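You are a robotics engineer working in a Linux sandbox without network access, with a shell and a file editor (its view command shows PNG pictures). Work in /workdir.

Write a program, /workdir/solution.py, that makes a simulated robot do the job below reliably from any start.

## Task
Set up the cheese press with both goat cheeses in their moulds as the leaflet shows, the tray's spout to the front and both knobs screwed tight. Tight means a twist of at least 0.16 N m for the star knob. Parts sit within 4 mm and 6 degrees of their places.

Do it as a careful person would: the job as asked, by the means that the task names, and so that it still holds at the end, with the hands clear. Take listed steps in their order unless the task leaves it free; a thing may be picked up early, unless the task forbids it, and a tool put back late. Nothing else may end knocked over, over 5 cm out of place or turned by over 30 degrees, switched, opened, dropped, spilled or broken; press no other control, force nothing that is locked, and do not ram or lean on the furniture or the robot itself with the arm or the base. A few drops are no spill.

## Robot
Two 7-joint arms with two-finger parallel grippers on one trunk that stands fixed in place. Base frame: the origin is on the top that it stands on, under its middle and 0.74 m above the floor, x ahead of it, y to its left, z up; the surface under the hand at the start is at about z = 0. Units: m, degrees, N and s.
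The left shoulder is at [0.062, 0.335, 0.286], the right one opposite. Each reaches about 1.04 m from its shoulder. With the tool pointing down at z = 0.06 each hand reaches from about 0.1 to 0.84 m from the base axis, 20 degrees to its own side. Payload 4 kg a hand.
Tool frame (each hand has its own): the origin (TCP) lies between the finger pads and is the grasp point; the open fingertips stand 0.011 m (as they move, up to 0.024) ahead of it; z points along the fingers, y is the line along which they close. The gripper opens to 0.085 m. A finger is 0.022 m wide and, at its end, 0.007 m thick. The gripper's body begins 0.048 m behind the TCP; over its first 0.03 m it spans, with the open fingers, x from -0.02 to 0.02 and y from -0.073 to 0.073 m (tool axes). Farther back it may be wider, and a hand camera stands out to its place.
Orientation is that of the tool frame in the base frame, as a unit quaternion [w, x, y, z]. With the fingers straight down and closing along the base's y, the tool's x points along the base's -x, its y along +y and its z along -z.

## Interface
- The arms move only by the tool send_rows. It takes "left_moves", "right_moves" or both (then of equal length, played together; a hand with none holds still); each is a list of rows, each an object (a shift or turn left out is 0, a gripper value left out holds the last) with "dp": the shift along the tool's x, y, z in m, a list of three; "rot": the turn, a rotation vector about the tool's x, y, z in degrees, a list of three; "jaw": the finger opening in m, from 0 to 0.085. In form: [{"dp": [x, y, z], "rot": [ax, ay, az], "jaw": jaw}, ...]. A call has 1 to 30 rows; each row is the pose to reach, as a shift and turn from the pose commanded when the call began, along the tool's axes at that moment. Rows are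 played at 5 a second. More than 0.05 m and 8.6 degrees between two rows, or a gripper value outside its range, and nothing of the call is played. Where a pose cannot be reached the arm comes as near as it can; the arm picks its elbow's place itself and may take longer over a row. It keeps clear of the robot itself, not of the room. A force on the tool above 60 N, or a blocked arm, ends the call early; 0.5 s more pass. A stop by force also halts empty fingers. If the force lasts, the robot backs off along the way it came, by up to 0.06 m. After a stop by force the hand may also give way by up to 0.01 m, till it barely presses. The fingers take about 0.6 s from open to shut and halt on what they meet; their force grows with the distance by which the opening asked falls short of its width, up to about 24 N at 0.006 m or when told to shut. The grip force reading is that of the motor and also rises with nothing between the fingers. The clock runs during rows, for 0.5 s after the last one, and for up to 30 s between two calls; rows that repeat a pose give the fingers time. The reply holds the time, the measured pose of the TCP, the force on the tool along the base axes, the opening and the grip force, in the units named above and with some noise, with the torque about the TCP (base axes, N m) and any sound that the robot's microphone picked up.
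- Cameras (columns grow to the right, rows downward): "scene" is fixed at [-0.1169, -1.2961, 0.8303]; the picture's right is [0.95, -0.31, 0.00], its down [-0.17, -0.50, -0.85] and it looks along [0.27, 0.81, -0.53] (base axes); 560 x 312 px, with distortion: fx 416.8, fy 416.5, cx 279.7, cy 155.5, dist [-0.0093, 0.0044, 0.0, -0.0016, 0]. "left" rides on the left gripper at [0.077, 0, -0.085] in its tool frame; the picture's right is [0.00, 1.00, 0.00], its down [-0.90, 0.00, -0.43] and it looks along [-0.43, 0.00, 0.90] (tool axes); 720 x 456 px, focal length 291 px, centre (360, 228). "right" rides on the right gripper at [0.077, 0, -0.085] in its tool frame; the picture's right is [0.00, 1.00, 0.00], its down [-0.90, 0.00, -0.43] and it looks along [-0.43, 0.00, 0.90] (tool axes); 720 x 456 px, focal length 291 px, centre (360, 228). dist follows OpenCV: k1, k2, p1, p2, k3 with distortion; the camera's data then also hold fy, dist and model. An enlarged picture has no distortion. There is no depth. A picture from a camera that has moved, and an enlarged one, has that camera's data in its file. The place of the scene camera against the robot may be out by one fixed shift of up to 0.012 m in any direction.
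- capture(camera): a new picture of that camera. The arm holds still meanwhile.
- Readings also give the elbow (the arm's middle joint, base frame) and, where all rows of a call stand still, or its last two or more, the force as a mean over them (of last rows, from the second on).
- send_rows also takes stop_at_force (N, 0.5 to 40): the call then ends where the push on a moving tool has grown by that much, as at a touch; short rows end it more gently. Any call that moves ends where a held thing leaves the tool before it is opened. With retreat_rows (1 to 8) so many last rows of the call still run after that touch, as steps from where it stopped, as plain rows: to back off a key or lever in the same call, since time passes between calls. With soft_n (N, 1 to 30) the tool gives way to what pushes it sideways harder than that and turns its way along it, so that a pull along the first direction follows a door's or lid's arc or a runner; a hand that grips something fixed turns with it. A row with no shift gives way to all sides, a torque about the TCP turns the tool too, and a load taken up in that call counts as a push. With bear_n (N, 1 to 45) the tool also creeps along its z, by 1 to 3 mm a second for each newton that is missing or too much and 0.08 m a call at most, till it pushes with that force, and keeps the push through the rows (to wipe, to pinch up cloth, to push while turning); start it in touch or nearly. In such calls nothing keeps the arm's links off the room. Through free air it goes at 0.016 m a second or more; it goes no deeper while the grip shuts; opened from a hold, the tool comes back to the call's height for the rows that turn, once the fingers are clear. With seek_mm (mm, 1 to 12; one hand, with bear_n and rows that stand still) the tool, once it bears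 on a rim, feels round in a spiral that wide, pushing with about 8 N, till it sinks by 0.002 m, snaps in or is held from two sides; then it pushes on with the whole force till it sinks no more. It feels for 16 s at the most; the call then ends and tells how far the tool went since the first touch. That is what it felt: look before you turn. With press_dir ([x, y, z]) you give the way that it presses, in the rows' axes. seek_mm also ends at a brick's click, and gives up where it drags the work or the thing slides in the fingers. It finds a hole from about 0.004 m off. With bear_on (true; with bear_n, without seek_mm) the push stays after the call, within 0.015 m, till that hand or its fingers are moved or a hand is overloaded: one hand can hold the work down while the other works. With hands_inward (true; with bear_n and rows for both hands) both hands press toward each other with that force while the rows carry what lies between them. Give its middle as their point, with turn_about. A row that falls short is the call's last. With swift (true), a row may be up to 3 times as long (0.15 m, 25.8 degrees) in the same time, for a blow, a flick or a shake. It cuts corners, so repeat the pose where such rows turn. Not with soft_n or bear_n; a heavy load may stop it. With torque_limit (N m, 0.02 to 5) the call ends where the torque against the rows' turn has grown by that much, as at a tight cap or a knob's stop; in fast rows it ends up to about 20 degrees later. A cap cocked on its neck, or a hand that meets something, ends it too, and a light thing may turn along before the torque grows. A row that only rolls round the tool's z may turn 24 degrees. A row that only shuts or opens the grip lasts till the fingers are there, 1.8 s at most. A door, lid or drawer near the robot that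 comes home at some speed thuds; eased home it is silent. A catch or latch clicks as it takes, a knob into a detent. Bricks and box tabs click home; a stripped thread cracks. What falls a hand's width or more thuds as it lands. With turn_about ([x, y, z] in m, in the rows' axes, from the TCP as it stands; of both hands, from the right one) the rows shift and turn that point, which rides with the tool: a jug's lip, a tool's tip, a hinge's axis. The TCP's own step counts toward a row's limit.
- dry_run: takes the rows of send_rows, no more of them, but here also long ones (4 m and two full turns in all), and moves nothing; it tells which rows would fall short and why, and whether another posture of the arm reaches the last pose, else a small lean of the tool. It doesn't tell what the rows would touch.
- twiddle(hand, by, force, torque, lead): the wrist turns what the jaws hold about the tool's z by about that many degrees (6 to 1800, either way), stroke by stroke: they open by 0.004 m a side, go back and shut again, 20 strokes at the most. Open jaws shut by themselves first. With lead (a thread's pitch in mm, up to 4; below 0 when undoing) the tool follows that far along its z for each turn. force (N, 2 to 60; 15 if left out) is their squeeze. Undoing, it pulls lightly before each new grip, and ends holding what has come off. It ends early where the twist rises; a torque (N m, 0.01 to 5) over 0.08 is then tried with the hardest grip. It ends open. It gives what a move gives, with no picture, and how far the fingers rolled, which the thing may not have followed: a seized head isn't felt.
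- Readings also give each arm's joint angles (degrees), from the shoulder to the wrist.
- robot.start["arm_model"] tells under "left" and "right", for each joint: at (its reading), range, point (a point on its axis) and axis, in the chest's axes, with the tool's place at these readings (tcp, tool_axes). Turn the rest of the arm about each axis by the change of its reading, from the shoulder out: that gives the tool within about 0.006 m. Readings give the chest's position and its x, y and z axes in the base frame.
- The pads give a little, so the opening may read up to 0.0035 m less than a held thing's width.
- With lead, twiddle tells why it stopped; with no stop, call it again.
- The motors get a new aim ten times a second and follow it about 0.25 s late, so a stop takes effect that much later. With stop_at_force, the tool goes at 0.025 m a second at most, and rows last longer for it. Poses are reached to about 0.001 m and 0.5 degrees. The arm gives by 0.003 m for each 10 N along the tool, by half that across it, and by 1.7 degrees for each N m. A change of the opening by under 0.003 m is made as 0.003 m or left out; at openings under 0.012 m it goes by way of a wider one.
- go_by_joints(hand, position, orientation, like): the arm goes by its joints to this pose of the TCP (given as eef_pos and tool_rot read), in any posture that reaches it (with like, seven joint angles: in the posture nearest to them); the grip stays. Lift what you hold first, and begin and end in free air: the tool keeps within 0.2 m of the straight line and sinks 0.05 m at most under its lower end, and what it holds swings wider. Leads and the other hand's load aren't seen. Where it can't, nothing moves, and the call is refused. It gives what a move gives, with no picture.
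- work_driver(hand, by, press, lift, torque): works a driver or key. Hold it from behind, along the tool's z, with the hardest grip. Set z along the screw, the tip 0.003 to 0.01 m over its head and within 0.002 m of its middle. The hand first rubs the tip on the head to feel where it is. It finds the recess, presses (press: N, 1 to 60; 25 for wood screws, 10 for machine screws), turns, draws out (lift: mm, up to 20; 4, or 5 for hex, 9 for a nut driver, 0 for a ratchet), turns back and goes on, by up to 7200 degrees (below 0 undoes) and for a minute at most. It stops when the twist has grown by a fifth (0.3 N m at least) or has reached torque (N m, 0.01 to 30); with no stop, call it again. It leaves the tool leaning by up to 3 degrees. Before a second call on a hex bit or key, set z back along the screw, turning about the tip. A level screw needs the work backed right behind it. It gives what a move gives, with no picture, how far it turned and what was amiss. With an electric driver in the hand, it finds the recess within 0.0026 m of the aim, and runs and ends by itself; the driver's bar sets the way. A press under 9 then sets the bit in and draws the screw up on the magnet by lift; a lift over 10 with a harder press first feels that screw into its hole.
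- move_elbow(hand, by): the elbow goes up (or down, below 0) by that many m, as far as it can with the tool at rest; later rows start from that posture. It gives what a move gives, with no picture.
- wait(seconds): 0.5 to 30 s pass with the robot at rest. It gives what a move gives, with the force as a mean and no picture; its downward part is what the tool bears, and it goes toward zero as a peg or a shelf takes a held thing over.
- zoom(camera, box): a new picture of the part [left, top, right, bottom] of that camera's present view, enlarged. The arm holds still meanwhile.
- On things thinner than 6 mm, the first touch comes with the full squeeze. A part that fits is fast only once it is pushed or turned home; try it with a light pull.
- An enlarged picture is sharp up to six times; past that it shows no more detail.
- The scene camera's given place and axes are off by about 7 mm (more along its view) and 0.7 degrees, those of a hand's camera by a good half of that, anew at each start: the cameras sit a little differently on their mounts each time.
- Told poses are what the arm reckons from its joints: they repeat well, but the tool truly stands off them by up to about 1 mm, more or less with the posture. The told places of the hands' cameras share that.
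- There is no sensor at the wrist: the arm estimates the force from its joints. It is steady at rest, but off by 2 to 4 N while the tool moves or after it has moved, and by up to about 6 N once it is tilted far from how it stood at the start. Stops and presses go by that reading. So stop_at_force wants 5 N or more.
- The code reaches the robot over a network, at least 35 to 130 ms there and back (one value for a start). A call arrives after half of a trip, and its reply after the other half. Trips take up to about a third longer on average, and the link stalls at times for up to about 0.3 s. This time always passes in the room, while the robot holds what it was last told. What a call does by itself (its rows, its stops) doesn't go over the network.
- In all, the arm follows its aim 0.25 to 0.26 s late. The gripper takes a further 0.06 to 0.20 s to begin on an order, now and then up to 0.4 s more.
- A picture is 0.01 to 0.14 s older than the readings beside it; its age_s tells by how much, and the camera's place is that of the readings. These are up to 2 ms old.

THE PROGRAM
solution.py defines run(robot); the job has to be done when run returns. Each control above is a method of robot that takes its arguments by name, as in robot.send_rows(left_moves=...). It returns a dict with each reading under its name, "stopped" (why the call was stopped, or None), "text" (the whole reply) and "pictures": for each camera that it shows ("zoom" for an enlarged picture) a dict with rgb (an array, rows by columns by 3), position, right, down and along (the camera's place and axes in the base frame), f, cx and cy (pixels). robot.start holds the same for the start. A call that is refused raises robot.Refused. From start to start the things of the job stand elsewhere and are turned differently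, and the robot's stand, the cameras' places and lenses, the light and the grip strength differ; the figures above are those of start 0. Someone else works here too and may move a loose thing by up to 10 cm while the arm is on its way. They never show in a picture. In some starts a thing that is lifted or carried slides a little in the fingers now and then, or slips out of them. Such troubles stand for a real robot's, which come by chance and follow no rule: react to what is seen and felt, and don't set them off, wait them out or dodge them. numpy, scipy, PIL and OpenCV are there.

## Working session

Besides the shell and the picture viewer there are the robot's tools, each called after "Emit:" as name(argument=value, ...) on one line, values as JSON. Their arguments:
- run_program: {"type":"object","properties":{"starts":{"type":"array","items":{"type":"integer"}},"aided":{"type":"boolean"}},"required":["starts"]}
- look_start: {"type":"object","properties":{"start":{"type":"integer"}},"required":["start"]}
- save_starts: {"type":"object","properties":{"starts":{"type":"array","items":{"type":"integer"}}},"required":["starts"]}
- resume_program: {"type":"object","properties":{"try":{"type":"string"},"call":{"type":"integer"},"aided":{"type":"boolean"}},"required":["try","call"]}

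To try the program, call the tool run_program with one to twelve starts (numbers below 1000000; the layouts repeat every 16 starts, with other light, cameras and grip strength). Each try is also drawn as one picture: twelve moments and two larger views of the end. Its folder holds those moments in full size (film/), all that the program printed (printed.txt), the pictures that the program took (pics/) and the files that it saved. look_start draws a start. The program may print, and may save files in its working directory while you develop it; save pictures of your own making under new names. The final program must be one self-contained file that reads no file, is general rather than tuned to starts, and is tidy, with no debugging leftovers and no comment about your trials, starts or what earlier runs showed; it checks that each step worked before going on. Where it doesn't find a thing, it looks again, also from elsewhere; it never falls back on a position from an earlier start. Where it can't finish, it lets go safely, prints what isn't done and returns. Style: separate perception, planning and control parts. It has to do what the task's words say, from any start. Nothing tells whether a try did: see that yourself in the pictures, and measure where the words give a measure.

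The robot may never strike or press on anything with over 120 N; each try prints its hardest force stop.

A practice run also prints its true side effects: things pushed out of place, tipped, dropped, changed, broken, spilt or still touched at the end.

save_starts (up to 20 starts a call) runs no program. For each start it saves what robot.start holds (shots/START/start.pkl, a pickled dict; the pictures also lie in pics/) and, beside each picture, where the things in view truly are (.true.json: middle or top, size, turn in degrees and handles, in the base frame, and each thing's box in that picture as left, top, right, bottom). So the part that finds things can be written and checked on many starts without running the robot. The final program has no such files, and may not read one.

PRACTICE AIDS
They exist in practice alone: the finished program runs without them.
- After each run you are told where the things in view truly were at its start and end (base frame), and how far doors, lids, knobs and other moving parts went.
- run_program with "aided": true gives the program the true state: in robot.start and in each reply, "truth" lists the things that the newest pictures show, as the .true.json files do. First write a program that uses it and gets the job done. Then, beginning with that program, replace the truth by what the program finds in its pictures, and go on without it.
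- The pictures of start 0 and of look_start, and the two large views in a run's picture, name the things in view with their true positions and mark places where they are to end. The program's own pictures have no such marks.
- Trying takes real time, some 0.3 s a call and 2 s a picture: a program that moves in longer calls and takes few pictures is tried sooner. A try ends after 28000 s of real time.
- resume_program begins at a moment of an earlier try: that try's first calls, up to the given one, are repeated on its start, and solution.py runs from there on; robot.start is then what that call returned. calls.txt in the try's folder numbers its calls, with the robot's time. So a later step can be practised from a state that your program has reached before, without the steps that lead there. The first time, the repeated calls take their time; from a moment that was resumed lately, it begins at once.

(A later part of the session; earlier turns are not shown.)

View /workdir/dev/a.png

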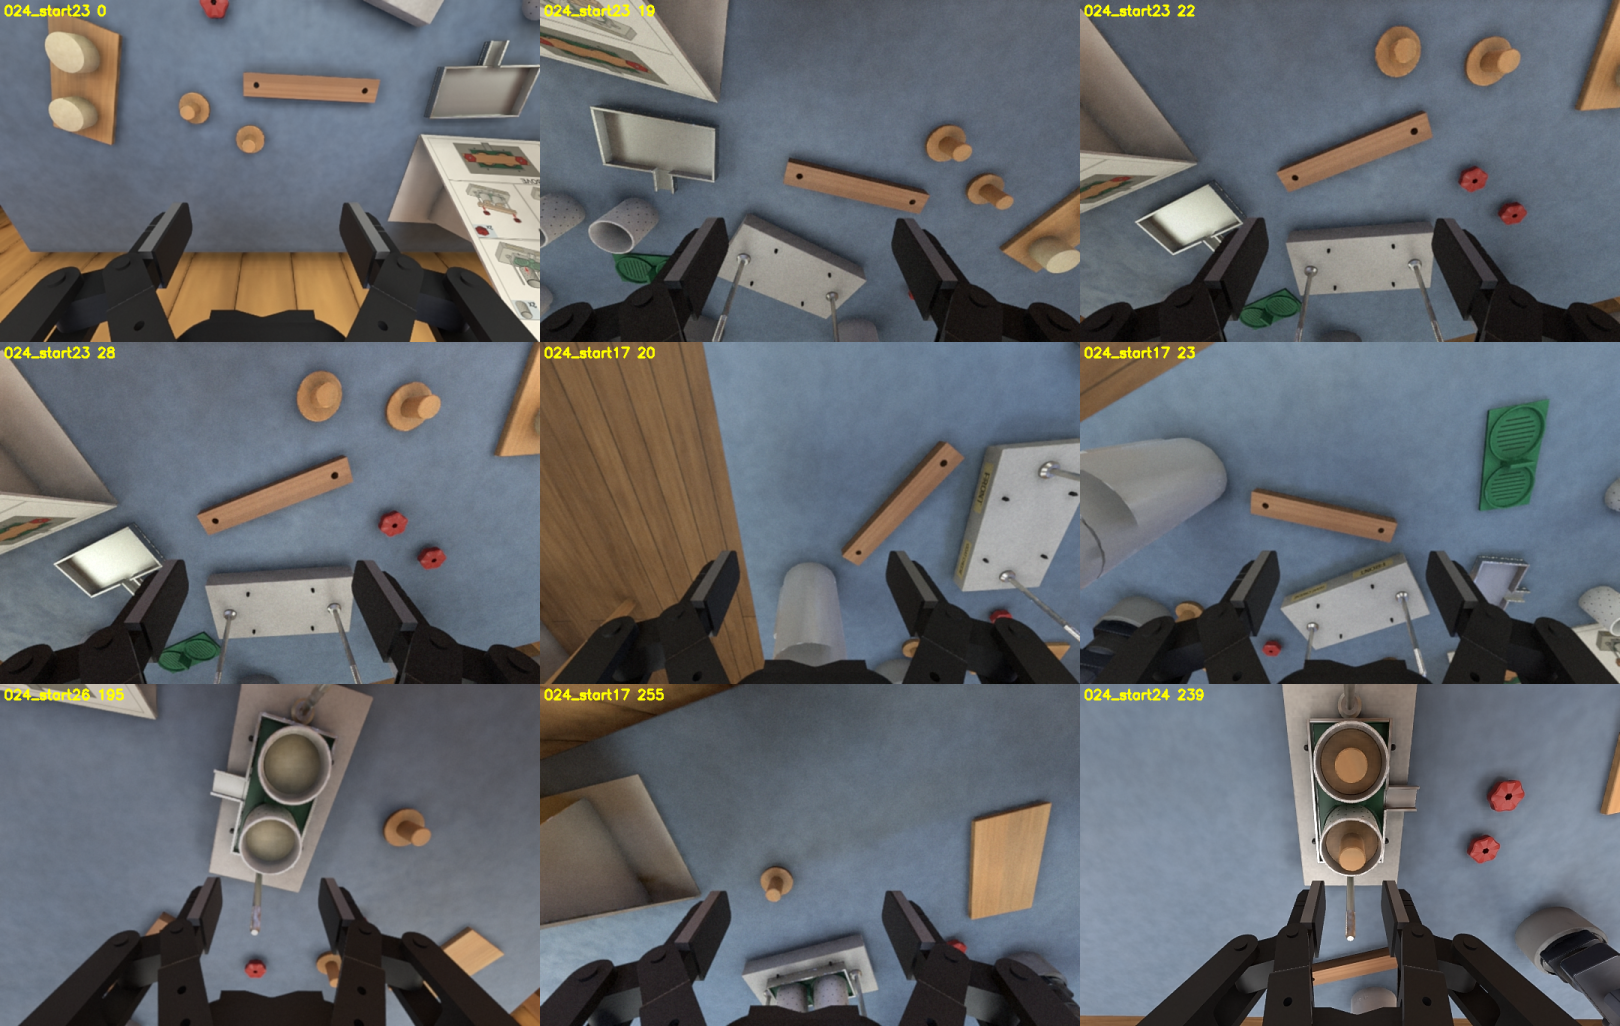

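```bash
cd /workdir; wc -l src/*.py; cat src/00_head.py src/10_geometry.py src/20_parts.py
```

```text
    18 src/00_head.py
   180 src/10_geometry.py
   300 src/20_parts.py
   115 src/30_perception.py
   388 src/32_fit.py
   185 src/35_scene.py
   419 src/40_planning.py
   214 src/50_control.py
   414 src/60_job.py
  2233 total
"""Sets up the cheese press: tray, drain plate, moulds, cheeses, followers, beam and knobs.

Perception fits edge models of the parts to the hand cameras' pictures, planning picks hands,
grips and routes, and control moves the arms. The job at the end ties the three together.
"""
from contextlib import suppress
from dataclasses import dataclass
from functools import cached_property
from itertools import pairwise, product, takewhile

import cv2
import numpy as np
from numpy.linalg import inv, norm
from scipy.optimize import least_squares
from scipy.spatial.transform import Rotation

MM = 0.001
CORNERS = [(-1, -1), (1, -1), (1, 1), (-1, 1)]


# ----------------------------------------------------------------------------
# Geometry
# ----------------------------------------------------------------------------

def frame(position=(0, 0, 0), rotation=None):
    pose = np.eye(4)
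    pose[:3, 3] = position
    if rotation is not None:
        pose[:3, :3] = rotation
    return pose


def turn(vector):
    """Rotation matrix of a rotation vector in degrees."""
    return cv2.Rodrigues(np.radians(np.array(vector, float)))[0]


def turn_between(first, second):
    """Rotation vector, in degrees and in the axes of `first`, that leads to `second`."""
    return Rotation.from_matrix(first[:3, :3].T @ second[:3, :3]).as_rotvec(degrees=True)


def blend(first, second, share):
    return frame(first[:3, 3] + share * (second[:3, 3] - first[:3, 3]),
                 first[:3, :3] @ turn(share * turn_between(first, second)))


def upright(x=0.0, y=0.0, z=0.0, yaw=0.0):
    return frame((x, y, z), turn((0, 0, yaw)))


def nudge(six):
    """Small rigid motion from a shift in mm and a rotation vector in degrees."""
    return frame(np.array(six[:3]) * MM, turn(six[3:]))


def shifted(pose, shift):
    return frame(shift) @ pose


def raised(pose, height):
    return shifted(pose, (0, 0, height))


def at_height(pose, z):
    return raised(pose, z - pose[2, 3])


def withdrawn(pose, z):
    """A tool's pose taken to another height: straight up or, if it is tilted, along its fingers."""
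    way = pose[:3, 2] if tilted(pose) else np.array([0, 0, 1])
    return shifted(pose, way * (z - pose[2, 3]) / way[2])


def carry(pose, points):
    return np.asarray(points) @ pose[:3, :3].T + pose[:3, 3]


def wrap(angle, period=360.0):
    return (angle + period / 2) % period - period / 2


def yaw_of(pose):
    """Turn about the vertical, read from the y axis so that it serves parts and tools alike."""
    return np.degrees(np.arctan2(-pose[0, 1], pose[1, 1]))


def lean_of(pose):
    return np.degrees(np.arccos(np.clip(pose[2, 2], -1, 1)))


def tilted(tool):
    return lean_of(tool) < 173


def levelled(pose, z):
    return upright(*pose[:2, 3], z, yaw_of(pose))


def gap(first, second):
    """Level distance between two poses."""
    return norm(first[:2, 3] - second[:2, 3])


def unit(vectors):
    return vectors / (norm(vectors, axis=-1, keepdims=True) + 1e-12)


def tool_pose(position, yaw):
    """Pose of a tool that points straight down."""
    return frame(position, turn((0, 0, yaw)) @ np.diag([-1.0, 1.0, -1.0]))


class Shape:
    """The edges and solids of a part in its own frame. Built in mm, kept in m."""

    def __init__(self, spacing=2.0):
        self.spacing = spacing
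        self.points = np.zeros((0, 3))
        self.tangents = np.zeros((0, 3))
        self.blocks = []
        self.drums = []

    def curve(self, points):
        points = np.array(points, float)
        self.points = np.vstack([self.points, (points[1:] + points[:-1]) / 2 * MM])
        self.tangents = np.vstack([self.tangents, unit(np.diff(points, axis=0))])

    def line(self, start, end):
        count = max(3, int(norm(np.subtract(end, start)) / self.spacing))
        self.curve(np.linspace(start, end, count + 3)[1:-1])

    def chain(self, corners, z):
        for start, end in zip(corners, corners[1:]):
            self.line((*start, z), (*end, z))

    def rectangle(self, half_x, half_y, z):
        self.chain([(a * half_x, b * half_y) for a, b in CORNERS + CORNERS[:1]], z)

    def circle(self, radius, z, x=0.0, y=0.0):
        angle = np.linspace(0, 2 * np.pi, max(17, int(2 * np.pi * radius / self.spacing)))
        radius = radius / np.cos(angle[1] / 2)
        self.curve(np.c_[x + radius * np.cos(angle), y + radius * np.sin(angle), 0 * angle + z])

    def block(self, corner, opposite):
        self.blocks.append((np.minimum(corner, opposite) * MM, np.maximum(corner, opposite) * MM))

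    def drum(self, radius, bottom, top, x=0.0, y=0.0, bore=0.0, flanks=True):
        self.drums.append((np.array([x, y]) * MM, radius * MM, bore * MM, bottom * MM, top * MM,
                           flanks))

    def edges(self, eye):
        """Edge points and their tangents as seen from `eye`, the flanks of drums included."""
        points, tangents = [self.points], [self.tangents]
        for centre, radius, _, bottom, top, flanks in self.drums:
            away = eye[:2] - centre
            if not flanks or norm(away) < 1.2 * radius:
                continue
            heights = np.arange(bottom + MM, top - MM / 2, self.spacing * MM)
            for side in (-1, 1):
                angle = np.arctan2(away[1], away[0]) + side * np.arccos(radius / norm(away))
                spot = centre + radius * np.array([np.cos(angle), np.sin(angle)])
                points.append(np.c_[np.tile(spot, (len(heights), 1)), heights])
                tangents.append(np.tile([0.0, 0.0, 1.0], (len(heights), 1)))
        points, tangents = np.vstack(points), np.vstack(tangents)
        seen = ~self.hides(eye, points, -0.25 * MM)
        return points[seen], tangents[seen]

    def hides(self, eye, points, margin):
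        """Which points have a solid, grown by `margin`, between them and the eye."""
        ray = eye - points
        ray = np.where(np.abs(ray) < 1e-9, 1e-9, ray)
        hidden = np.zeros(len(points), bool)
        for low, high in self.blocks:
            ends = np.stack([(low - margin - points) / ray, (high + margin - points) / ray])
            enter, leave = ends.min(0).max(1), ends.max(0).min(1)
            hidden |= np.minimum(leave, 1) > np.maximum(enter, 0)
        square = (ray[:, :2] ** 2).sum(1)
        for centre, radius, bore, bottom, top, _ in self.drums:
            offset = points[:, :2] - centre
            middle = -(offset * ray[:, :2]).sum(1) / square
            miss = (offset ** 2).sum(1) - middle ** 2 * square
            half = np.sqrt(np.maximum((radius + margin) ** 2 - miss, 0) / square)
            hollow = np.sqrt(np.maximum((bore - margin) ** 2 * (bore > 0) - miss, 0) / square)
            ends = (np.array([[bottom - margin], [top + margin]]) - points[:, 2]) / ray[:, 2]
            enter = np.maximum(np.maximum(ends.min(0), 0), middle - half)
            leave = np.minimum(np.minimum(ends.max(0), 1), middle + half)
            hidden |= (leave > enter) & ((enter < middle - hollow) | (leave > middle + hollow))
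        return hidden

    def distance(self, points):
        """Distance of each point from the nearest solid, negative inside."""
        excess = [np.maximum(low - points, points - high) for low, high in self.blocks]
        for centre, radius, _, bottom, top, _ in self.drums:
            level = norm(points[:, :2] - centre, axis=1) - radius
            excess.append(np.c_[level, np.maximum(bottom - points[:, 2], points[:, 2] - top)])
        return np.min([norm(np.maximum(out, 0), axis=1) + np.minimum(out.max(1), 0)
                       for out in excess], axis=0)


# ----------------------------------------------------------------------------
# The parts of the press and the hand, as models
# ----------------------------------------------------------------------------

ROD_X, ROD_TOP = 85, 151
SEAT_X = 35
PITCH = 1.25
CAMERA_MOUNT = frame((0.077, 0, -0.085), turn((0, -25.5, 0)) @ turn((0, 0, 90)))


def base_shape():
    shape = Shape(3.0)
    shape.rectangle(114.6, 61.6, 30.7)
    shape.block((-114.6, -61.6, 0), (114.6, 61.6, 30.7))
    for a, b in CORNERS:
        shape.circle(3.1, 33, 50 * a, 43 * b)
    for x in (-ROD_X, ROD_X):
        shape.circle(11.4, 32, x)
        shape.circle(2.43, ROD_TOP, x)
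        shape.drum(4, 34, ROD_TOP - 2, x)
    return shape


def tray_shape():
    shape = Shape(3.0)
    for x, y, spout in ((73, 39, 12.9), (70.3, 36.3, 10.2)):
        shape.chain([(-spout, -y), (-x, -y), (-x, y), (x, y), (x, -y), (spout, -y)], 17)
        for side in (-1, 1):
            shape.line((side * spout, -40, 12), (side * spout, -71, 12))
    shape.line((-10, -70.7, 4), (10, -70.7, 4))
    shape.block((-73, -39, 0), (73, 39, 4))
    shape.block((-12.9, -70.7, 0), (12.9, -39, 4))
    shape.block((-73, 36.3, 0), (73, 39, 17))
    for side in (-1, 1):
        shape.block((side * 70.3, -39, 0), (side * 73, 39, 17))
        shape.block((side * 10.2, -39, 0), (side * 73, -36.3, 17))
    return shape


def plate_shape():
    shape = Shape(3.0)
    shape.rectangle(69, 35, 6)
    shape.block((-69, -35, 0), (69, 35, 6))
    shape.rectangle(1.96, 14.65, 26.9)
    shape.block((-1.96, -14.65, 6), (1.96, 14.65, 26.9))
    for x in (-SEAT_X, SEAT_X):
        shape.circle(33.1, 9.7, x)
    shape.spacing = 8.0
    for x in (-SEAT_X, SEAT_X):
        for slot in range(-3, 4):
            length = (23.1, 22.3, 19.7, 14.4)[abs(slot)]
            for edge in (x + 6 * slot - 1.04, x + 6 * slot + 1.04):
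                shape.line((edge, -length, 6.1), (edge, length, 6.1))
    return shape


def mould_shape():
    shape = Shape()
    shape.circle(28.9, 56)
    shape.circle(27, 56)
    shape.circle(26.2, 0)
    shape.drum(28.9, 0, 56, bore=26.2)
    shape.spacing = 4.0
    shape.circle(28.9, 0)
    return shape


def cheese_shape():
    shape = Shape()
    shape.circle(24.3, 34)
    shape.circle(25, 1)
    shape.drum(25, 1, 33.5)
    return shape


def follower_shape():
    shape = Shape()
    shape.circle(25.2, 8.7)
    shape.circle(10, 44)
    shape.drum(25.2, 0, 8.7, flanks=False)
    shape.drum(11, 10, 43)
    shape.spacing = 3.0
    shape.circle(25.2, 0)
    return shape


def beam_shape():
    shape = Shape(3.0)
    shape.rectangle(105, 17, 18)
    shape.block((-105, -17, 0), (105, 17, 18))
    shape.spacing = 0.8
    for x in (-ROD_X, ROD_X):
        shape.circle(4.85, 18, x)
    return shape


def knob_shape():
    shape = Shape()
    for radius, z, count in ((17.86, 16.1, 61), (4.07, 17.7, 25)):
        angle = np.linspace(0, 2 * np.pi, count)
        lobed = radius * (1 + 0.069 * np.cos(6 * angle))
        shape.curve(np.c_[lobed * np.cos(angle), lobed * np.sin(angle), 0 * angle + z])
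    shape.drum(17.5, 0, 16, flanks=False)
    return shape


def leaflet_shape():
    shape = Shape(8.0)
    shape.chain([(-210, -96), (210, -96)], 0)
    shape.chain([(-210, 36), (210, 36)], 265)
    for x in (-210, 210):
        shape.line((x, -96, 0), (x, 36, 265))
    for z in range(0, 265, 20):
        shape.block((-210, -96 + z / 2, 0), (210, 96, min(z + 20, 265)))
    return shape


def fingertip(opening):
    """How far the fingertips stand ahead of the TCP; they swing forward as they close."""
    return np.interp(opening, (0.02, 0.035, 0.05, 0.06, 0.07, 0.085),
                     (0.024, 0.023, 0.0207, 0.0188, 0.016, 0.0108))


def gripper_shape(opening):
    """The solids of the gripper in the tool frame, for what they hide from its camera."""
    shape = Shape()
    inner, tip = opening / 2 / MM, fingertip(opening) / MM
    shape.block((-30, -45, -120), (16, 45, -54))
    for side in (-1, 1):
        shape.block((-11, side * inner, tip - 38), (11, side * (inner + 7), tip))
        shape.block((-7, side * (inner + 6), tip - 50), (7, side * (inner + 15), tip - 10))
        shape.block((-19, side * (inner * 0.55 + 4), -90), (19, side * (inner + 10), tip - 54))
        shape.block((-14, side * (inner + 2), -90), (14, side * (inner + 31), tip - 48))
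        shape.block((-14, side * inner, -90), (14, side * (60 + inner / 3), -50))
    return shape


def hand_balls(opening):
    """Balls (x, y, z, radius) in the tool frame that fill out the hand, for keeping it clear."""
    inner, tip = opening / 2 / MM, fingertip(opening) / MM
    balls = [(0, 0, -88, 40), (0, 0, -140, 46), (0, 0, -200, 48), (0, 0, -260, 50),
             (55, 0, -125, 26)]
    for side in (-1, 1):
        balls += [(79, side * 8, -102, 21), (56, side * 24, -158, 22), (-41, side * 8, -97, 12),
                  (-41, side * 8, -115, 12)]
        balls += [(x, side * (inner + 4), tip - 4, 4) for x in (-7, 0, 7)]
        balls += [(0, side * (inner + 8), tip - 22, 8), (0, side * (inner + 10), tip - 42, 12),
                  (0, side * (inner + 20), tip - 58, 14), (0, side * (42 + inner / 3), -78, 18)]
    return np.array(balls) * MM


def robot_shape(shoulders):
    """The mast and the columns that the arms stand on."""
    shape = Shape()
    shape.drum(50, 0, 60, flanks=False)
    shape.block((-110, -28, 60), (62, 28, 118))
    for z in range(100, 700, 100):
        shape.drum(28, z, z + 100, 10 - z / 5, flanks=False)
    for shoulder in shoulders:
        shape.drum(55, 0, 340, *shoulder[:2] / MM, flanks=False)
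        shape.drum(78, 230, 340, *shoulder[:2] / MM, flanks=False)
    return shape


# Colours as ranges of warmth, greenness and lightness, all in logs relative to the table.
TABLE = ((-0.25, 0.17), (-0.07, 0.07), (-0.8, 0.7))
GREY = ((0.15, 0.45), (-0.06, 0.05), (-0.6, 2.0))
PAPER = ((0.15, 0.5), (-0.06, 0.06), (0.0, 2.0))
STEEL = ((-0.25, 0.65), (-0.1, 0.1), (-1.0, 2.0))
CREAM = ((0.36, 0.72), (0.035, 0.2), (-0.4, 2.0))
WOOD = ((0.64, 1.35), (-0.12, 0.18), (-0.9, 1.0))
RED = ((0.6, 3.0), (-1.5, -0.18), (-2.0, 1.0))
GREEN = ((-0.6, 0.35), (0.17, 1.2), (-1.6, 1.0))


@dataclass(frozen=True)
class Grip:
    """How a part is held and set in. Lengths in mm."""
    width: float            # of the part between the pads
    opening: float          # of the jaws on the way in
    release: float          # of the jaws on the way out
    squeeze: float          # asked of the jaws while holding
    tips: float             # height of the fingertips over the part's underside
    entry: float            # height over its seat at which the part meets its guides
    yaws: tuple = (0,)      # of the tool against the part
    setback: float = 0.0    # of the TCP from the part's middle, away from the camera
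    lean: float = 0.0       # degrees by which the hand has to lean to pass between the rods
    drop: float = 0.0       # height over its seat at which it is let go


@dataclass(frozen=True, eq=False)
class Kind:
    """A sort of thing. Lengths in mm."""
    name: str
    shape: Shape
    count: int = 1
    height: float = 0.0
    radius: float = 0.0     # of the circle round it
    period: float = 0.0     # degrees after which it looks the same; 0 where it is round
    outline: tuple = ()     # heights of the edges that it is recognised by
    colour: tuple = GREY
    probes: list = ()       # points that show the colour
    blanks: list = ()       # points that do not
    levels: tuple = (0,)    # heights at which it may be found standing
    fallen: tuple = ()      # lean and height of its origin where it has fallen on its side
    grip: Grip = None


def ring(radius, z, count=8):
    return [(radius * np.cos(a), radius * np.sin(a), z)
            for a in np.linspace(0, 2 * np.pi, count, endpoint=False)]


def patch(xs, ys, z):
    return [(x, y, z) for x, y in product(xs, ys)]


LEAFLET = Kind("leaflet", leaflet_shape(), height=265, radius=232, period=360, outline=(0,),
               colour=PAPER,
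               probes=patch(range(-200, 201, 25), (-90,), 12) + patch((-200, 200), (-66,), 60)
               + patch((-200, 200), (-36,), 120),
               blanks=patch((-235, -222, 222, 235), (-92,), 4) + patch((-150, 0, 150), (-108,), 0))
BASE = Kind("press base", base_shape(), height=151, radius=131, period=180, outline=(30.7,),
            probes=patch((-104, -80, -35, 35, 80, 104), (-53, 53), 30.7)
            + patch((-104, 104), (-20, 20), 30.7))
TRAY = Kind("tray", tray_shape(), height=17, radius=83, period=360, outline=(17, 12), colour=STEEL,
            probes=patch((-50, 0, 50), (-20, 20), 17),
            grip=Grip(78, 85, 85, 68, tips=4, entry=9, yaws=(0, 180), setback=26, lean=-1.5))
PLATE = Kind("drain plate", plate_shape(), height=28, radius=78, period=180, outline=(6, 9.7),
             colour=GREEN, probes=patch((-62, -35, 0, 35, 62), (-28, 28), 6),
             grip=Grip(4.5, 30, 20, 0, tips=12, entry=13, yaws=(90,)))
MOULD = Kind("mould", mould_shape(), count=2, height=56, radius=29, outline=(56,),
             probes=ring(27.5, 56), fallen=(90, 28.9), grip=Grip(58, 80, 70, 48, tips=36, entry=6))
CHEESE = Kind("cheese", cheese_shape(), count=2, height=34, radius=25, outline=(34,), colour=CREAM,
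              probes=ring(16, 34), levels=(10, 0), fallen=(90, 25),
              grip=Grip(50, 70, 58, 47.6, tips=20, entry=56, drop=38.5))
FOLLOWER = Kind("follower", follower_shape(), count=2, height=44, radius=25, outline=(8.7, 44),
                colour=WOOD, probes=ring(19, 8.7), fallen=(112, 26.6),
                grip=Grip(22, 45, 34, 12, tips=27, entry=22))
BEAM = Kind("beam", beam_shape(), height=18, radius=107, period=180, outline=(18,), colour=WOOD,
            probes=patch((-96, -65, -30, 0, 30, 65, 96), (-9, 9), 18),
            blanks=patch((-ROD_X, ROD_X), (0,), 18) + patch((-60, 60), (-36, 36), 9),
            grip=Grip(34, 56, 48, 24, tips=4, entry=32))
KNOB = Kind("knob", knob_shape(), count=2, height=18, radius=19, period=60, outline=(16.1,),
            colour=RED, probes=ring(11, 16.1), fallen=(90, 17),
            grip=Grip(37, 56, 48, 26, tips=5, entry=6))
PARTS = (TRAY, PLATE, MOULD, CHEESE, FOLLOWER, BEAM, KNOB)

# For each part: what it is set on, and its seats in that thing's frame, in mm.
SEATS = {
    TRAY: (BASE, [(0, 0, 31)]),
    PLATE: (TRAY, [(0, 0, 4)]),
    MOULD: (PLATE, [(-SEAT_X, 0, 6), (SEAT_X, 0, 6)]),
    CHEESE: (MOULD, [(0, 0, 0)]),
    FOLLOWER: (MOULD, [(0, 0, 34)]),
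    BEAM: (BASE, [(0, 0, 119)]),
    KNOB: (BASE, [(-ROD_X, 0, 145), (ROD_X, 0, 145)]),
}


@dataclass(eq=False)
class Thing:
    kind: Kind
    pose: np.ndarray
    merit: float = 0.0      # how well a picture bore it out

    @property
    def lying(self):
        return lean_of(self.pose) > 45

    @property
    def middle(self):
        return frame(carry(self.pose, (0, 0, self.kind.height / 2 * MM)))

    @property
    def outline(self):
        return carry(self.pose, self.kind.shape.points)

    def hides(self, eye, points, margin):
        inverse = inv(self.pose)
        return self.kind.shape.hides(carry(inverse, eye), carry(inverse, points), margin)

    def distance(self, points):
        return self.kind.shape.distance(carry(inv(self.pose), points))

    def at(self, pose):
        return Thing(self.kind, pose, self.merit)

    def moved(self, motion):
        return self.at(motion @ self.pose)


def facing(pose, yaw, kind):
    """A part's pose, turned as near to this yaw as its symmetry allows."""
    change = wrap(yaw - yaw_of(pose))
    if kind.period > 90:
        change = kind.period * round(change / kind.period)
    return pose @ upright(yaw=change)
```

```bash
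cd /workdir; cat src/60_job.py
```

```text
# ----------------------------------------------------------------------------
# The job
# ----------------------------------------------------------------------------

TORQUE = 0.25       # N m, with a margin over what counts as tight
RUN_DOWN = 1920     # degrees by which a knob is screwed on, which leaves it just short of the beam


class Job:
    def __init__(self, robot):
        rig = Rig(robot)
        reaches = {name: Reach(robot.start, name) for name in ("left", "right")}
        self.scene = Scene([reach.shoulder for reach in reaches.values()])
        self.arms = [Arm(rig, name, reach, self.scene.table) for name, reach in reaches.items()]
        self.planner = Planner(self.scene, self.arms)
        self.first_views = [arm.view(robot.start["pictures"][arm.name]) for arm in self.arms]
        self.turned = [0.0] * KNOB.count
        self.tight = False

    # Getting about

    def make_room(self, arm, legs):
        """Takes the other arm out of the way of this route."""
        idle = self.planner.other(arm)
        spots = self.planner.parkings(arm, [pose for leg in legs for pose in leg[::3]])
        if spots:
            idle.raise_elbow()
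        for spot in spots[:6]:
            way = self.planner.route(idle, spot)
            if way and idle.can_follow(way):
                idle.follow(way)
                return

    def travel(self, arm, goal, jaw=None, onward=()):
        """Goes to a pose. False, without going, if it or the legs onward are out of reach."""
        arm.raise_elbow()
        legs, onward = self.planner.route(arm, goal), list(onward)
        if legs:
            self.make_room(arm, [*legs, *onward])
        if not legs or not arm.can_follow([*legs, *onward]):
            _dbg("no way", arm.name, bool(legs), (goal[:3, 3] / MM).round(), round(arm.reach.twist(goal)))
            self.planner.failures.append((arm, goal, 12))
            return False
        arm.follow(legs, jaw)
        return True

    def go_to_first(self, lookouts):
        """Goes to the first of these places that can be reached, and gives the view from there."""
        for _, arm, pose in lookouts[:12]:
            if self.travel(arm, pose, OPEN):
                return arm.look()
        raise Setback("no place to look from can be reached")

    # Finding things

    def search(self, found, limit):
        for _ in range(limit):
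            if not found():
                self.scene.absorb(self.go_to_first(self.planner.lookouts()))

    def survey(self):
        """Finds the base, its front, the leaflet and, if they show, all the parts."""
        scene = self.scene
        for view in self.first_views:
            scene.table.absorb(view)
        while self.first_views:
            scene.absorb(self.first_views.pop(0))
        self.search(lambda: scene.complete() and scene.leaflet, 5)
        self.search(lambda: scene.base, 8)
        for _ in range(8):
            if scene.base and not scene.front_known:
                scene.absorb(self.go_to_first(self.planner.base_lookouts()))
        if not scene.front_known:
            raise Setback("the front of the press was not found")

    def calibrate(self, arm):
        """Measures how a hand's camera sits, on the base or else on the largest part in reach."""
        scene = self.scene
        for thing in [scene.base] + sorted(scene.loose, key=lambda thing: -thing.kind.radius):
            poses = self.planner.calibration_poses(arm, thing)
            if poses and self.travel(arm, poses[0], OPEN, pairwise(poses)):
                views = [arm.look()]
                for pose in poses[1:]:
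                    arm.move(pose)
                    views.append(arm.look())
                scene.absorb(views[1])
                target = min(scene.things(scene.robot), key=lambda other: (
                    other.kind is not thing.kind, gap(other.pose, thing.pose)))
                if calibrate(views, target, scene.things(target)):
                    scene.absorb(views[1])
                    return
        raise Setback(f"the {arm.name} camera could not be calibrated")

    # Taking a part

    def approach(self, picks):
        """Brings a hand over the first of these picks that it can carry out, and looks down."""
        for pick in picks[:6]:
            arm = pick.arm
            if not arm.camera.calibrated:
                self.calibrate(arm)
                return None
            above = overhead(arm.reach, pick.pose, bulk(OPEN))
            onward = [[above, pick.pose]]
            if pick.place is not None:
                onward += self.planner.route(arm, pick.place, pick) or []
            if self.travel(arm, above, pick.thing.kind.grip.opening * MM, onward):
                self.scene.absorb(arm.look())
                return arm
        return None

    def come_over(self, kind):
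        """Brings a hand over a part of this kind, following it if it has moved; gives the pick."""
        arm = None
        for _ in range(6):
            picks = self.planner.picks(kind)
            if not picks:
                self.scene.table.looks[:] = 0
                self.scene.upset = True
                self.search(lambda: self.planner.picks(kind), 8)
                arm, picks = None, self.planner.picks(kind)
            if not picks:
                break
            for pick in picks:
                if (pick.arm is arm and pick.cost < picks[0].cost + 2.5
                        and in_line(pick.pose, arm.pose)
                        and norm(turn_between(pick.pose, arm.pose)) < 7.8):
                    return pick
            arm = self.approach(picks)
        raise Setback(f"no {kind.name} was found within reach")

    def close_on(self, arm, pose, hover, kind):
        """Lowers the open fingers round a part."""
        arm.move(raised(pose, hover))
        if arm.feel_towards(pose, 8) and arm.pose[2, 3] > pose[2, 3] + 0.003:
            raise Setback(f"the fingers met something on the way to the {kind.name}")
        arm.align(pose)

    def take(self, kind):
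        pick = self.come_over(kind)
        arm, grip = pick.arm, kind.grip
        self.planner.failures.append((arm, pick.pose, 3))
        hover = (2 * kind.radius if pick.thing.lying else kind.height - grip.tips + 12) * MM
        above = withdrawn(pick.pose, max(arm.pose[2, 3], pick.pose[2, 3] + hover))
        arm.follow([[arm.pose, above], [above, raised(pick.pose, hover)]])
        thing = settle(arm.look(), pick.thing, self.scene.things(pick.thing))
        self.scene.loose.remove(pick.thing)
        if thing is None:
            raise Setback(f"the {kind.name} is no longer there")
        _dbg("settle", kind.name, round(thing.merit, 2), (thing.pose[:3, 3] / MM).round(1), round(yaw_of(thing.pose), 1), ((thing.pose - pick.thing.pose)[:2, 3] / MM).round(1))
        self.scene.loose.append(thing)
        self.close_on(arm, thing.pose @ inv(pick.thing.pose) @ pick.pose, hover, kind)
        arm.set_jaw(grip.squeeze * MM)
        if not arm.grips(kind):
            raise Setback(f"the fingers did not close on the {kind.name}")
        self.scene.take_up(thing)
        arm.load = thing.moved(inv(arm.pose))
        arm.load.pose[1, 3] = 0  # the jaws centre it
        arm.move(raised(arm.pose, 0.025))
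        self.check_load(arm, arm.look())
        self.planner.failures.pop()

    def check_load(self, arm, view):
        """Measures how the part lies in the fingers."""
        pose = held_pose(view, arm.load) if arm.grips(arm.load.kind) else None
        if pose is None:
            raise Setback(f"the {arm.load.kind.name} is not in the fingers as it should be")
        arm.load.pose = pose

    # Setting a part down

    def carry_to(self, arm, placings):
        """Carries the load to the first of these places that can be reached; gives key and pose."""
        for _, key, pose in placings[:6]:
            above = overhead(arm.reach, pose, bulk(OPEN, arm.load))
            halt = above if key is None else self.planner.sighting(arm, pose)
            if self.travel(arm, halt, None, [[halt, above], [above, pose]]):
                return key, pose
        return None, None

    def sight_seat(self, arm, index):
        """Measures load and seat in one picture, and gives the tool pose that joins them."""
        scene, kind, view = self.scene, arm.load.kind, arm.look()
        self.check_load(arm, view)
        load = arm.load.moved(view.tool)
        if not scene.track_press(view, [load]):
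            raise Setback("the press is not in view")
        support = scene.support(kind, index)
        pose = None if support is scene.base else scene.measure(view, support, 0.6, [load])
        if pose is not None:
            support.pose = levelled(pose, support.pose[2, 3])
        seat = raised(scene.seat(kind, index), kind.grip.drop * MM)
        goal = facing(seat, yaw_of(load.pose), kind) @ hold_of(arm.load)
        if tilted(goal) or self.planner.stance(arm, goal, arm.opening, 0.03) == np.inf:
            raise Setback(f"the {kind.name} has shifted too far in the fingers")
        return goal

    def insert(self, arm, index, planned):
        """Lowers the load from overhead onto its seat. True if it went home."""
        grip = arm.load.kind.grip
        hover = (grip.entry - grip.drop + 7) * MM
        goal = self.sight_seat(arm, index)
        if gap(goal, planned) > 0.02:
            raise Setback("the press has moved")
        arm.move(at_height(goal, max(arm.pose[2, 3], goal[2, 3] + hover)))
        for offset in ((0, 0, 0), (0, 0, 0), (1, 0, 0), (-1, 0, 0), (0, 1, 0), (0, -1, 0)):
            for _ in range(3):
                arm.move(raised(goal, hover))
                goal = self.sight_seat(arm, index)
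                if gap(goal, arm.pose) < 0.003:
                    break
            aim = goal @ frame(np.array(offset) * 1.2 * MM)
            arm.align(raised(aim, hover - 0.003))
            touched = arm.feel_towards(raised(aim, -0.004 * (not grip.drop)), 6)
            height = (arm.pose[2, 3] - goal[2, 3]) / MM
            _dbg("insert", arm.load.kind.name, touched, round(height, 1), ((arm.pose - goal)[:2, 3] / MM).round(1))
            if height < 2:
                return True
        arm.move(raised(goal, hover))
        return False

    def let_go(self, arm):
        """Opens the fingers and takes them up; gives the part where it was let go."""
        thing = arm.load.moved(arm.pose)
        arm.set_jaw(thing.kind.grip.release * MM)
        arm.load = None
        arm.move(overhead(arm.reach, raised(arm.pose, 0.02), bulk(OPEN)))
        return thing

    def confirm(self, arm, thing, index):
        """Checks in pictures that a part that was let go sits on its seat."""
        scene, kind, pose = self.scene, thing.kind, None
        z = thing.pose[2, 3] if kind is KNOB else scene.seat(kind, index)[2, 3]
        for attempt in range(4):
            view = self.go_to_first(self.planner.base_lookouts()) if attempt else arm.look()
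            seat = facing(scene.seat(kind, index), yaw_of(thing.pose), kind)
            seated = thing.at(at_height(seat, z))
            before = scene.base.pose
            scene.track_press(view, [seated])
            seated = seated.moved(scene.base.pose @ inv(before))
            seen = scene.measure(view, seated, 2.0)
            pose = pose if seen is None else seen
            if seen is not None and sits(seated, seen):
                scene.fitted[kind, index] = thing.at(levelled(seen, z))
                return
        if pose is not None:
            scene.loose.append(thing.at(levelled(pose, pose[2, 3])))
        raise Setback(f"the {kind.name} does not sit on its seat")

    def set_down(self, arm, pose):
        """Lowers the load towards a tool pose till it bears, and lets go of it."""
        arm.move(at_height(pose, min(pose[2, 3] + 0.025, arm.pose[2, 3])))
        arm.feel_towards(raised(pose, -0.004), 5)
        thing = self.let_go(arm)
        self.scene.loose.append(thing.at(levelled(thing.pose, 0)))

    def put_aside(self, arm):
        """Stands the load on a free spot of the table, to be taken anew."""
        kind = arm.load.kind
        _, pose = self.carry_to(arm, self.planner.asides(arm, kind, inv(arm.load.pose)))
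        if pose is None:
            raise Setback(f"there is no room to put the {kind.name} down")
        spot = levelled(pose @ arm.load.pose, 0)
        with suppress(Setback):
            self.check_load(arm, arm.look())
        self.set_down(arm, spot @ inv(arm.load.pose))

    def deliver(self, arm):
        kind = arm.load.kind
        index, pose = self.carry_to(arm, self.planner.seatings(arm, kind, hold_of(arm.load)))
        if pose is None or not self.insert(arm, index, pose):
            self.put_aside(arm)
            return
        if kind is KNOB:
            self.turned[index] = 0.0
            with suppress(Setback):
                self.screw_down(arm, index)
        self.confirm(arm, self.let_go(arm), index)

    # Tightening

    def screw_down(self, arm, index):
        """Runs a knob down to the beam or, once there, a stroke further. True if it is tight."""
        low, high = self.planner.roll_range(arm)
        goal = max(RUN_DOWN, self.turned[index] + STROKE)
        while self.turned[index] < goal - 20:
            if not arm.grips(KNOB) or arm.twist < low + 30:
                arm.roll_to(high)
            stroke = np.clip(arm.twist - low, 10, goal - self.turned[index])
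            angle, tight = arm.screw(stroke, TORQUE)
            self.turned[index] += angle
            if tight:
                return True
            if angle < 10:
                raise Setback("a knob does not turn")
        return False

    def turn_knob(self, index):
        """Screws a knob a little further down. True if it has come tight."""
        scene, knob = self.scene, self.scene.fitted[KNOB, index]
        for _, arm, pose in self.planner.turnings(knob)[:6]:
            if not arm.camera.calibrated:
                self.calibrate(arm)
            above = overhead(arm.reach, raised(pose, 0.02), bulk(OPEN))
            if self.travel(arm, above, KNOB.grip.opening * MM, [[above, pose]]):
                break
        else:
            raise Setback("a knob is out of reach")
        view = arm.look()
        seen = scene.measure(view, knob, 1.5) if scene.track_press(view) else None
        if seen is None or gap(pose, knob.pose) > 0.02:
            raise Setback("a knob is not where it was")
        knob.pose = levelled(seen, seen[2, 3])
        pose = facing(knob.pose, yaw_of(pose), KNOB) @ hold_on(KNOB, 0, 0)
        self.close_on(arm, pose, 0.02, KNOB)
        tight = self.screw_down(arm, index)
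        knob.pose = at_height(knob.pose, knob.pose[2, 3] + arm.pose[2, 3] - pose[2, 3])
        arm.move(overhead(arm.reach, raised(arm.pose, 0.02), bulk(OPEN)))
        if tight and knob.pose[2, 3] > scene.fitted[BEAM, 0].pose[2, 3] + (BEAM.height + 4) * MM:
            raise Setback("a knob has jammed above the beam")
        return tight

    def tighten(self):
        """Tightens the knobs by turns, which keeps the beam level, till both hold in a row."""
        self.planner.failures.clear()
        held = False
        for visit in range(16):
            holds = self.persist(lambda: self.turn_knob((visit + 1) % 2))
            if held and holds:
                self.tight = True
                return
            held = holds
        raise Setback("the knobs do not come tight")

    # The whole

    def recover(self):
        """After a setback: gives up a load that is lost, takes low hands up, and looks."""
        for arm in self.arms:
            lost = arm.load and not arm.grips(arm.load.kind)
            low = arm.pose[2, 3] < travel_height(arm.pose, bulk(OPEN, arm.load)) - 0.005
            if lost:
                arm.load, self.scene.upset = None, True
            if not arm.load and (lost or low):
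                arm.set_jaw(min(arm.opening + 0.014, OPEN))
            if low:
                arm.move(arm.overhead)
            if not arm.load and (lost or low):
                self.scene.absorb(arm.look())

    def persist(self, step, attempts=4):
        """Carries out a step, and after a setback tries it again."""
        for _ in range(attempts):
            try:
                return step()
            except Setback as setback:
                _dbg("SETBACK", setback)
                trouble = setback
                with suppress(Setback):
                    self.recover()
        raise trouble

    def fit_one(self, kind):
        """Takes a part and sets it in; a grip that fails twice is given up for a new one."""
        carrier = next((arm for arm in self.arms if arm.load), None)
        if carrier:
            self.put_aside(carrier)
        self.take(kind)
        carrier = next(arm for arm in self.arms if arm.load)
        self.persist(lambda: carrier.load and self.deliver(carrier), 2)

    def assemble(self):
        self.persist(self.survey, 2)
        for arm in sorted(self.arms, key=lambda arm: gap(arm.pose, self.scene.base.pose)):
            with suppress(Setback):
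                self.persist(lambda: self.calibrate(arm), 1)
        for kind in PARTS:
            self.planner.failures.clear()
            for _ in range(4 * kind.count):
                if self.scene.free_seats(kind):
                    self.persist(lambda: self.fit_one(kind))
            if self.scene.free_seats(kind):
                raise Setback(f"a {kind.name} could not be fitted")
        self.tighten()

    def clear_hands(self):
        """Puts down what is still held, and takes both hands up and away from the work."""
        for arm in self.arms:
            with suppress(Setback):
                if arm.load:
                    self.persist(lambda: arm.load and self.put_aside(arm), 2)
            with suppress(Setback):
                for _ in range(4):
                    if arm.load and arm.feel_towards(raised(arm.pose, -0.1), 5):
                        self.let_go(arm)
            with suppress(Setback):
                arm.rise_to(0.33)

    def left_undone(self):
        missing = [f"{kind.name} not fitted" for kind in PARTS for _ in self.scene.free_seats(kind)]
        return missing + ["knobs not tight"] * (not self.tight)


def run(robot):
    job = Job(robot)
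    try:
        job.assemble()
    except Setback as setback:
        print(f"Not done ({setback}): {', '.join(job.left_undone())}.")
    else:
        print("The press is set up and both knobs are tight.")
    job.clear_hands()
```

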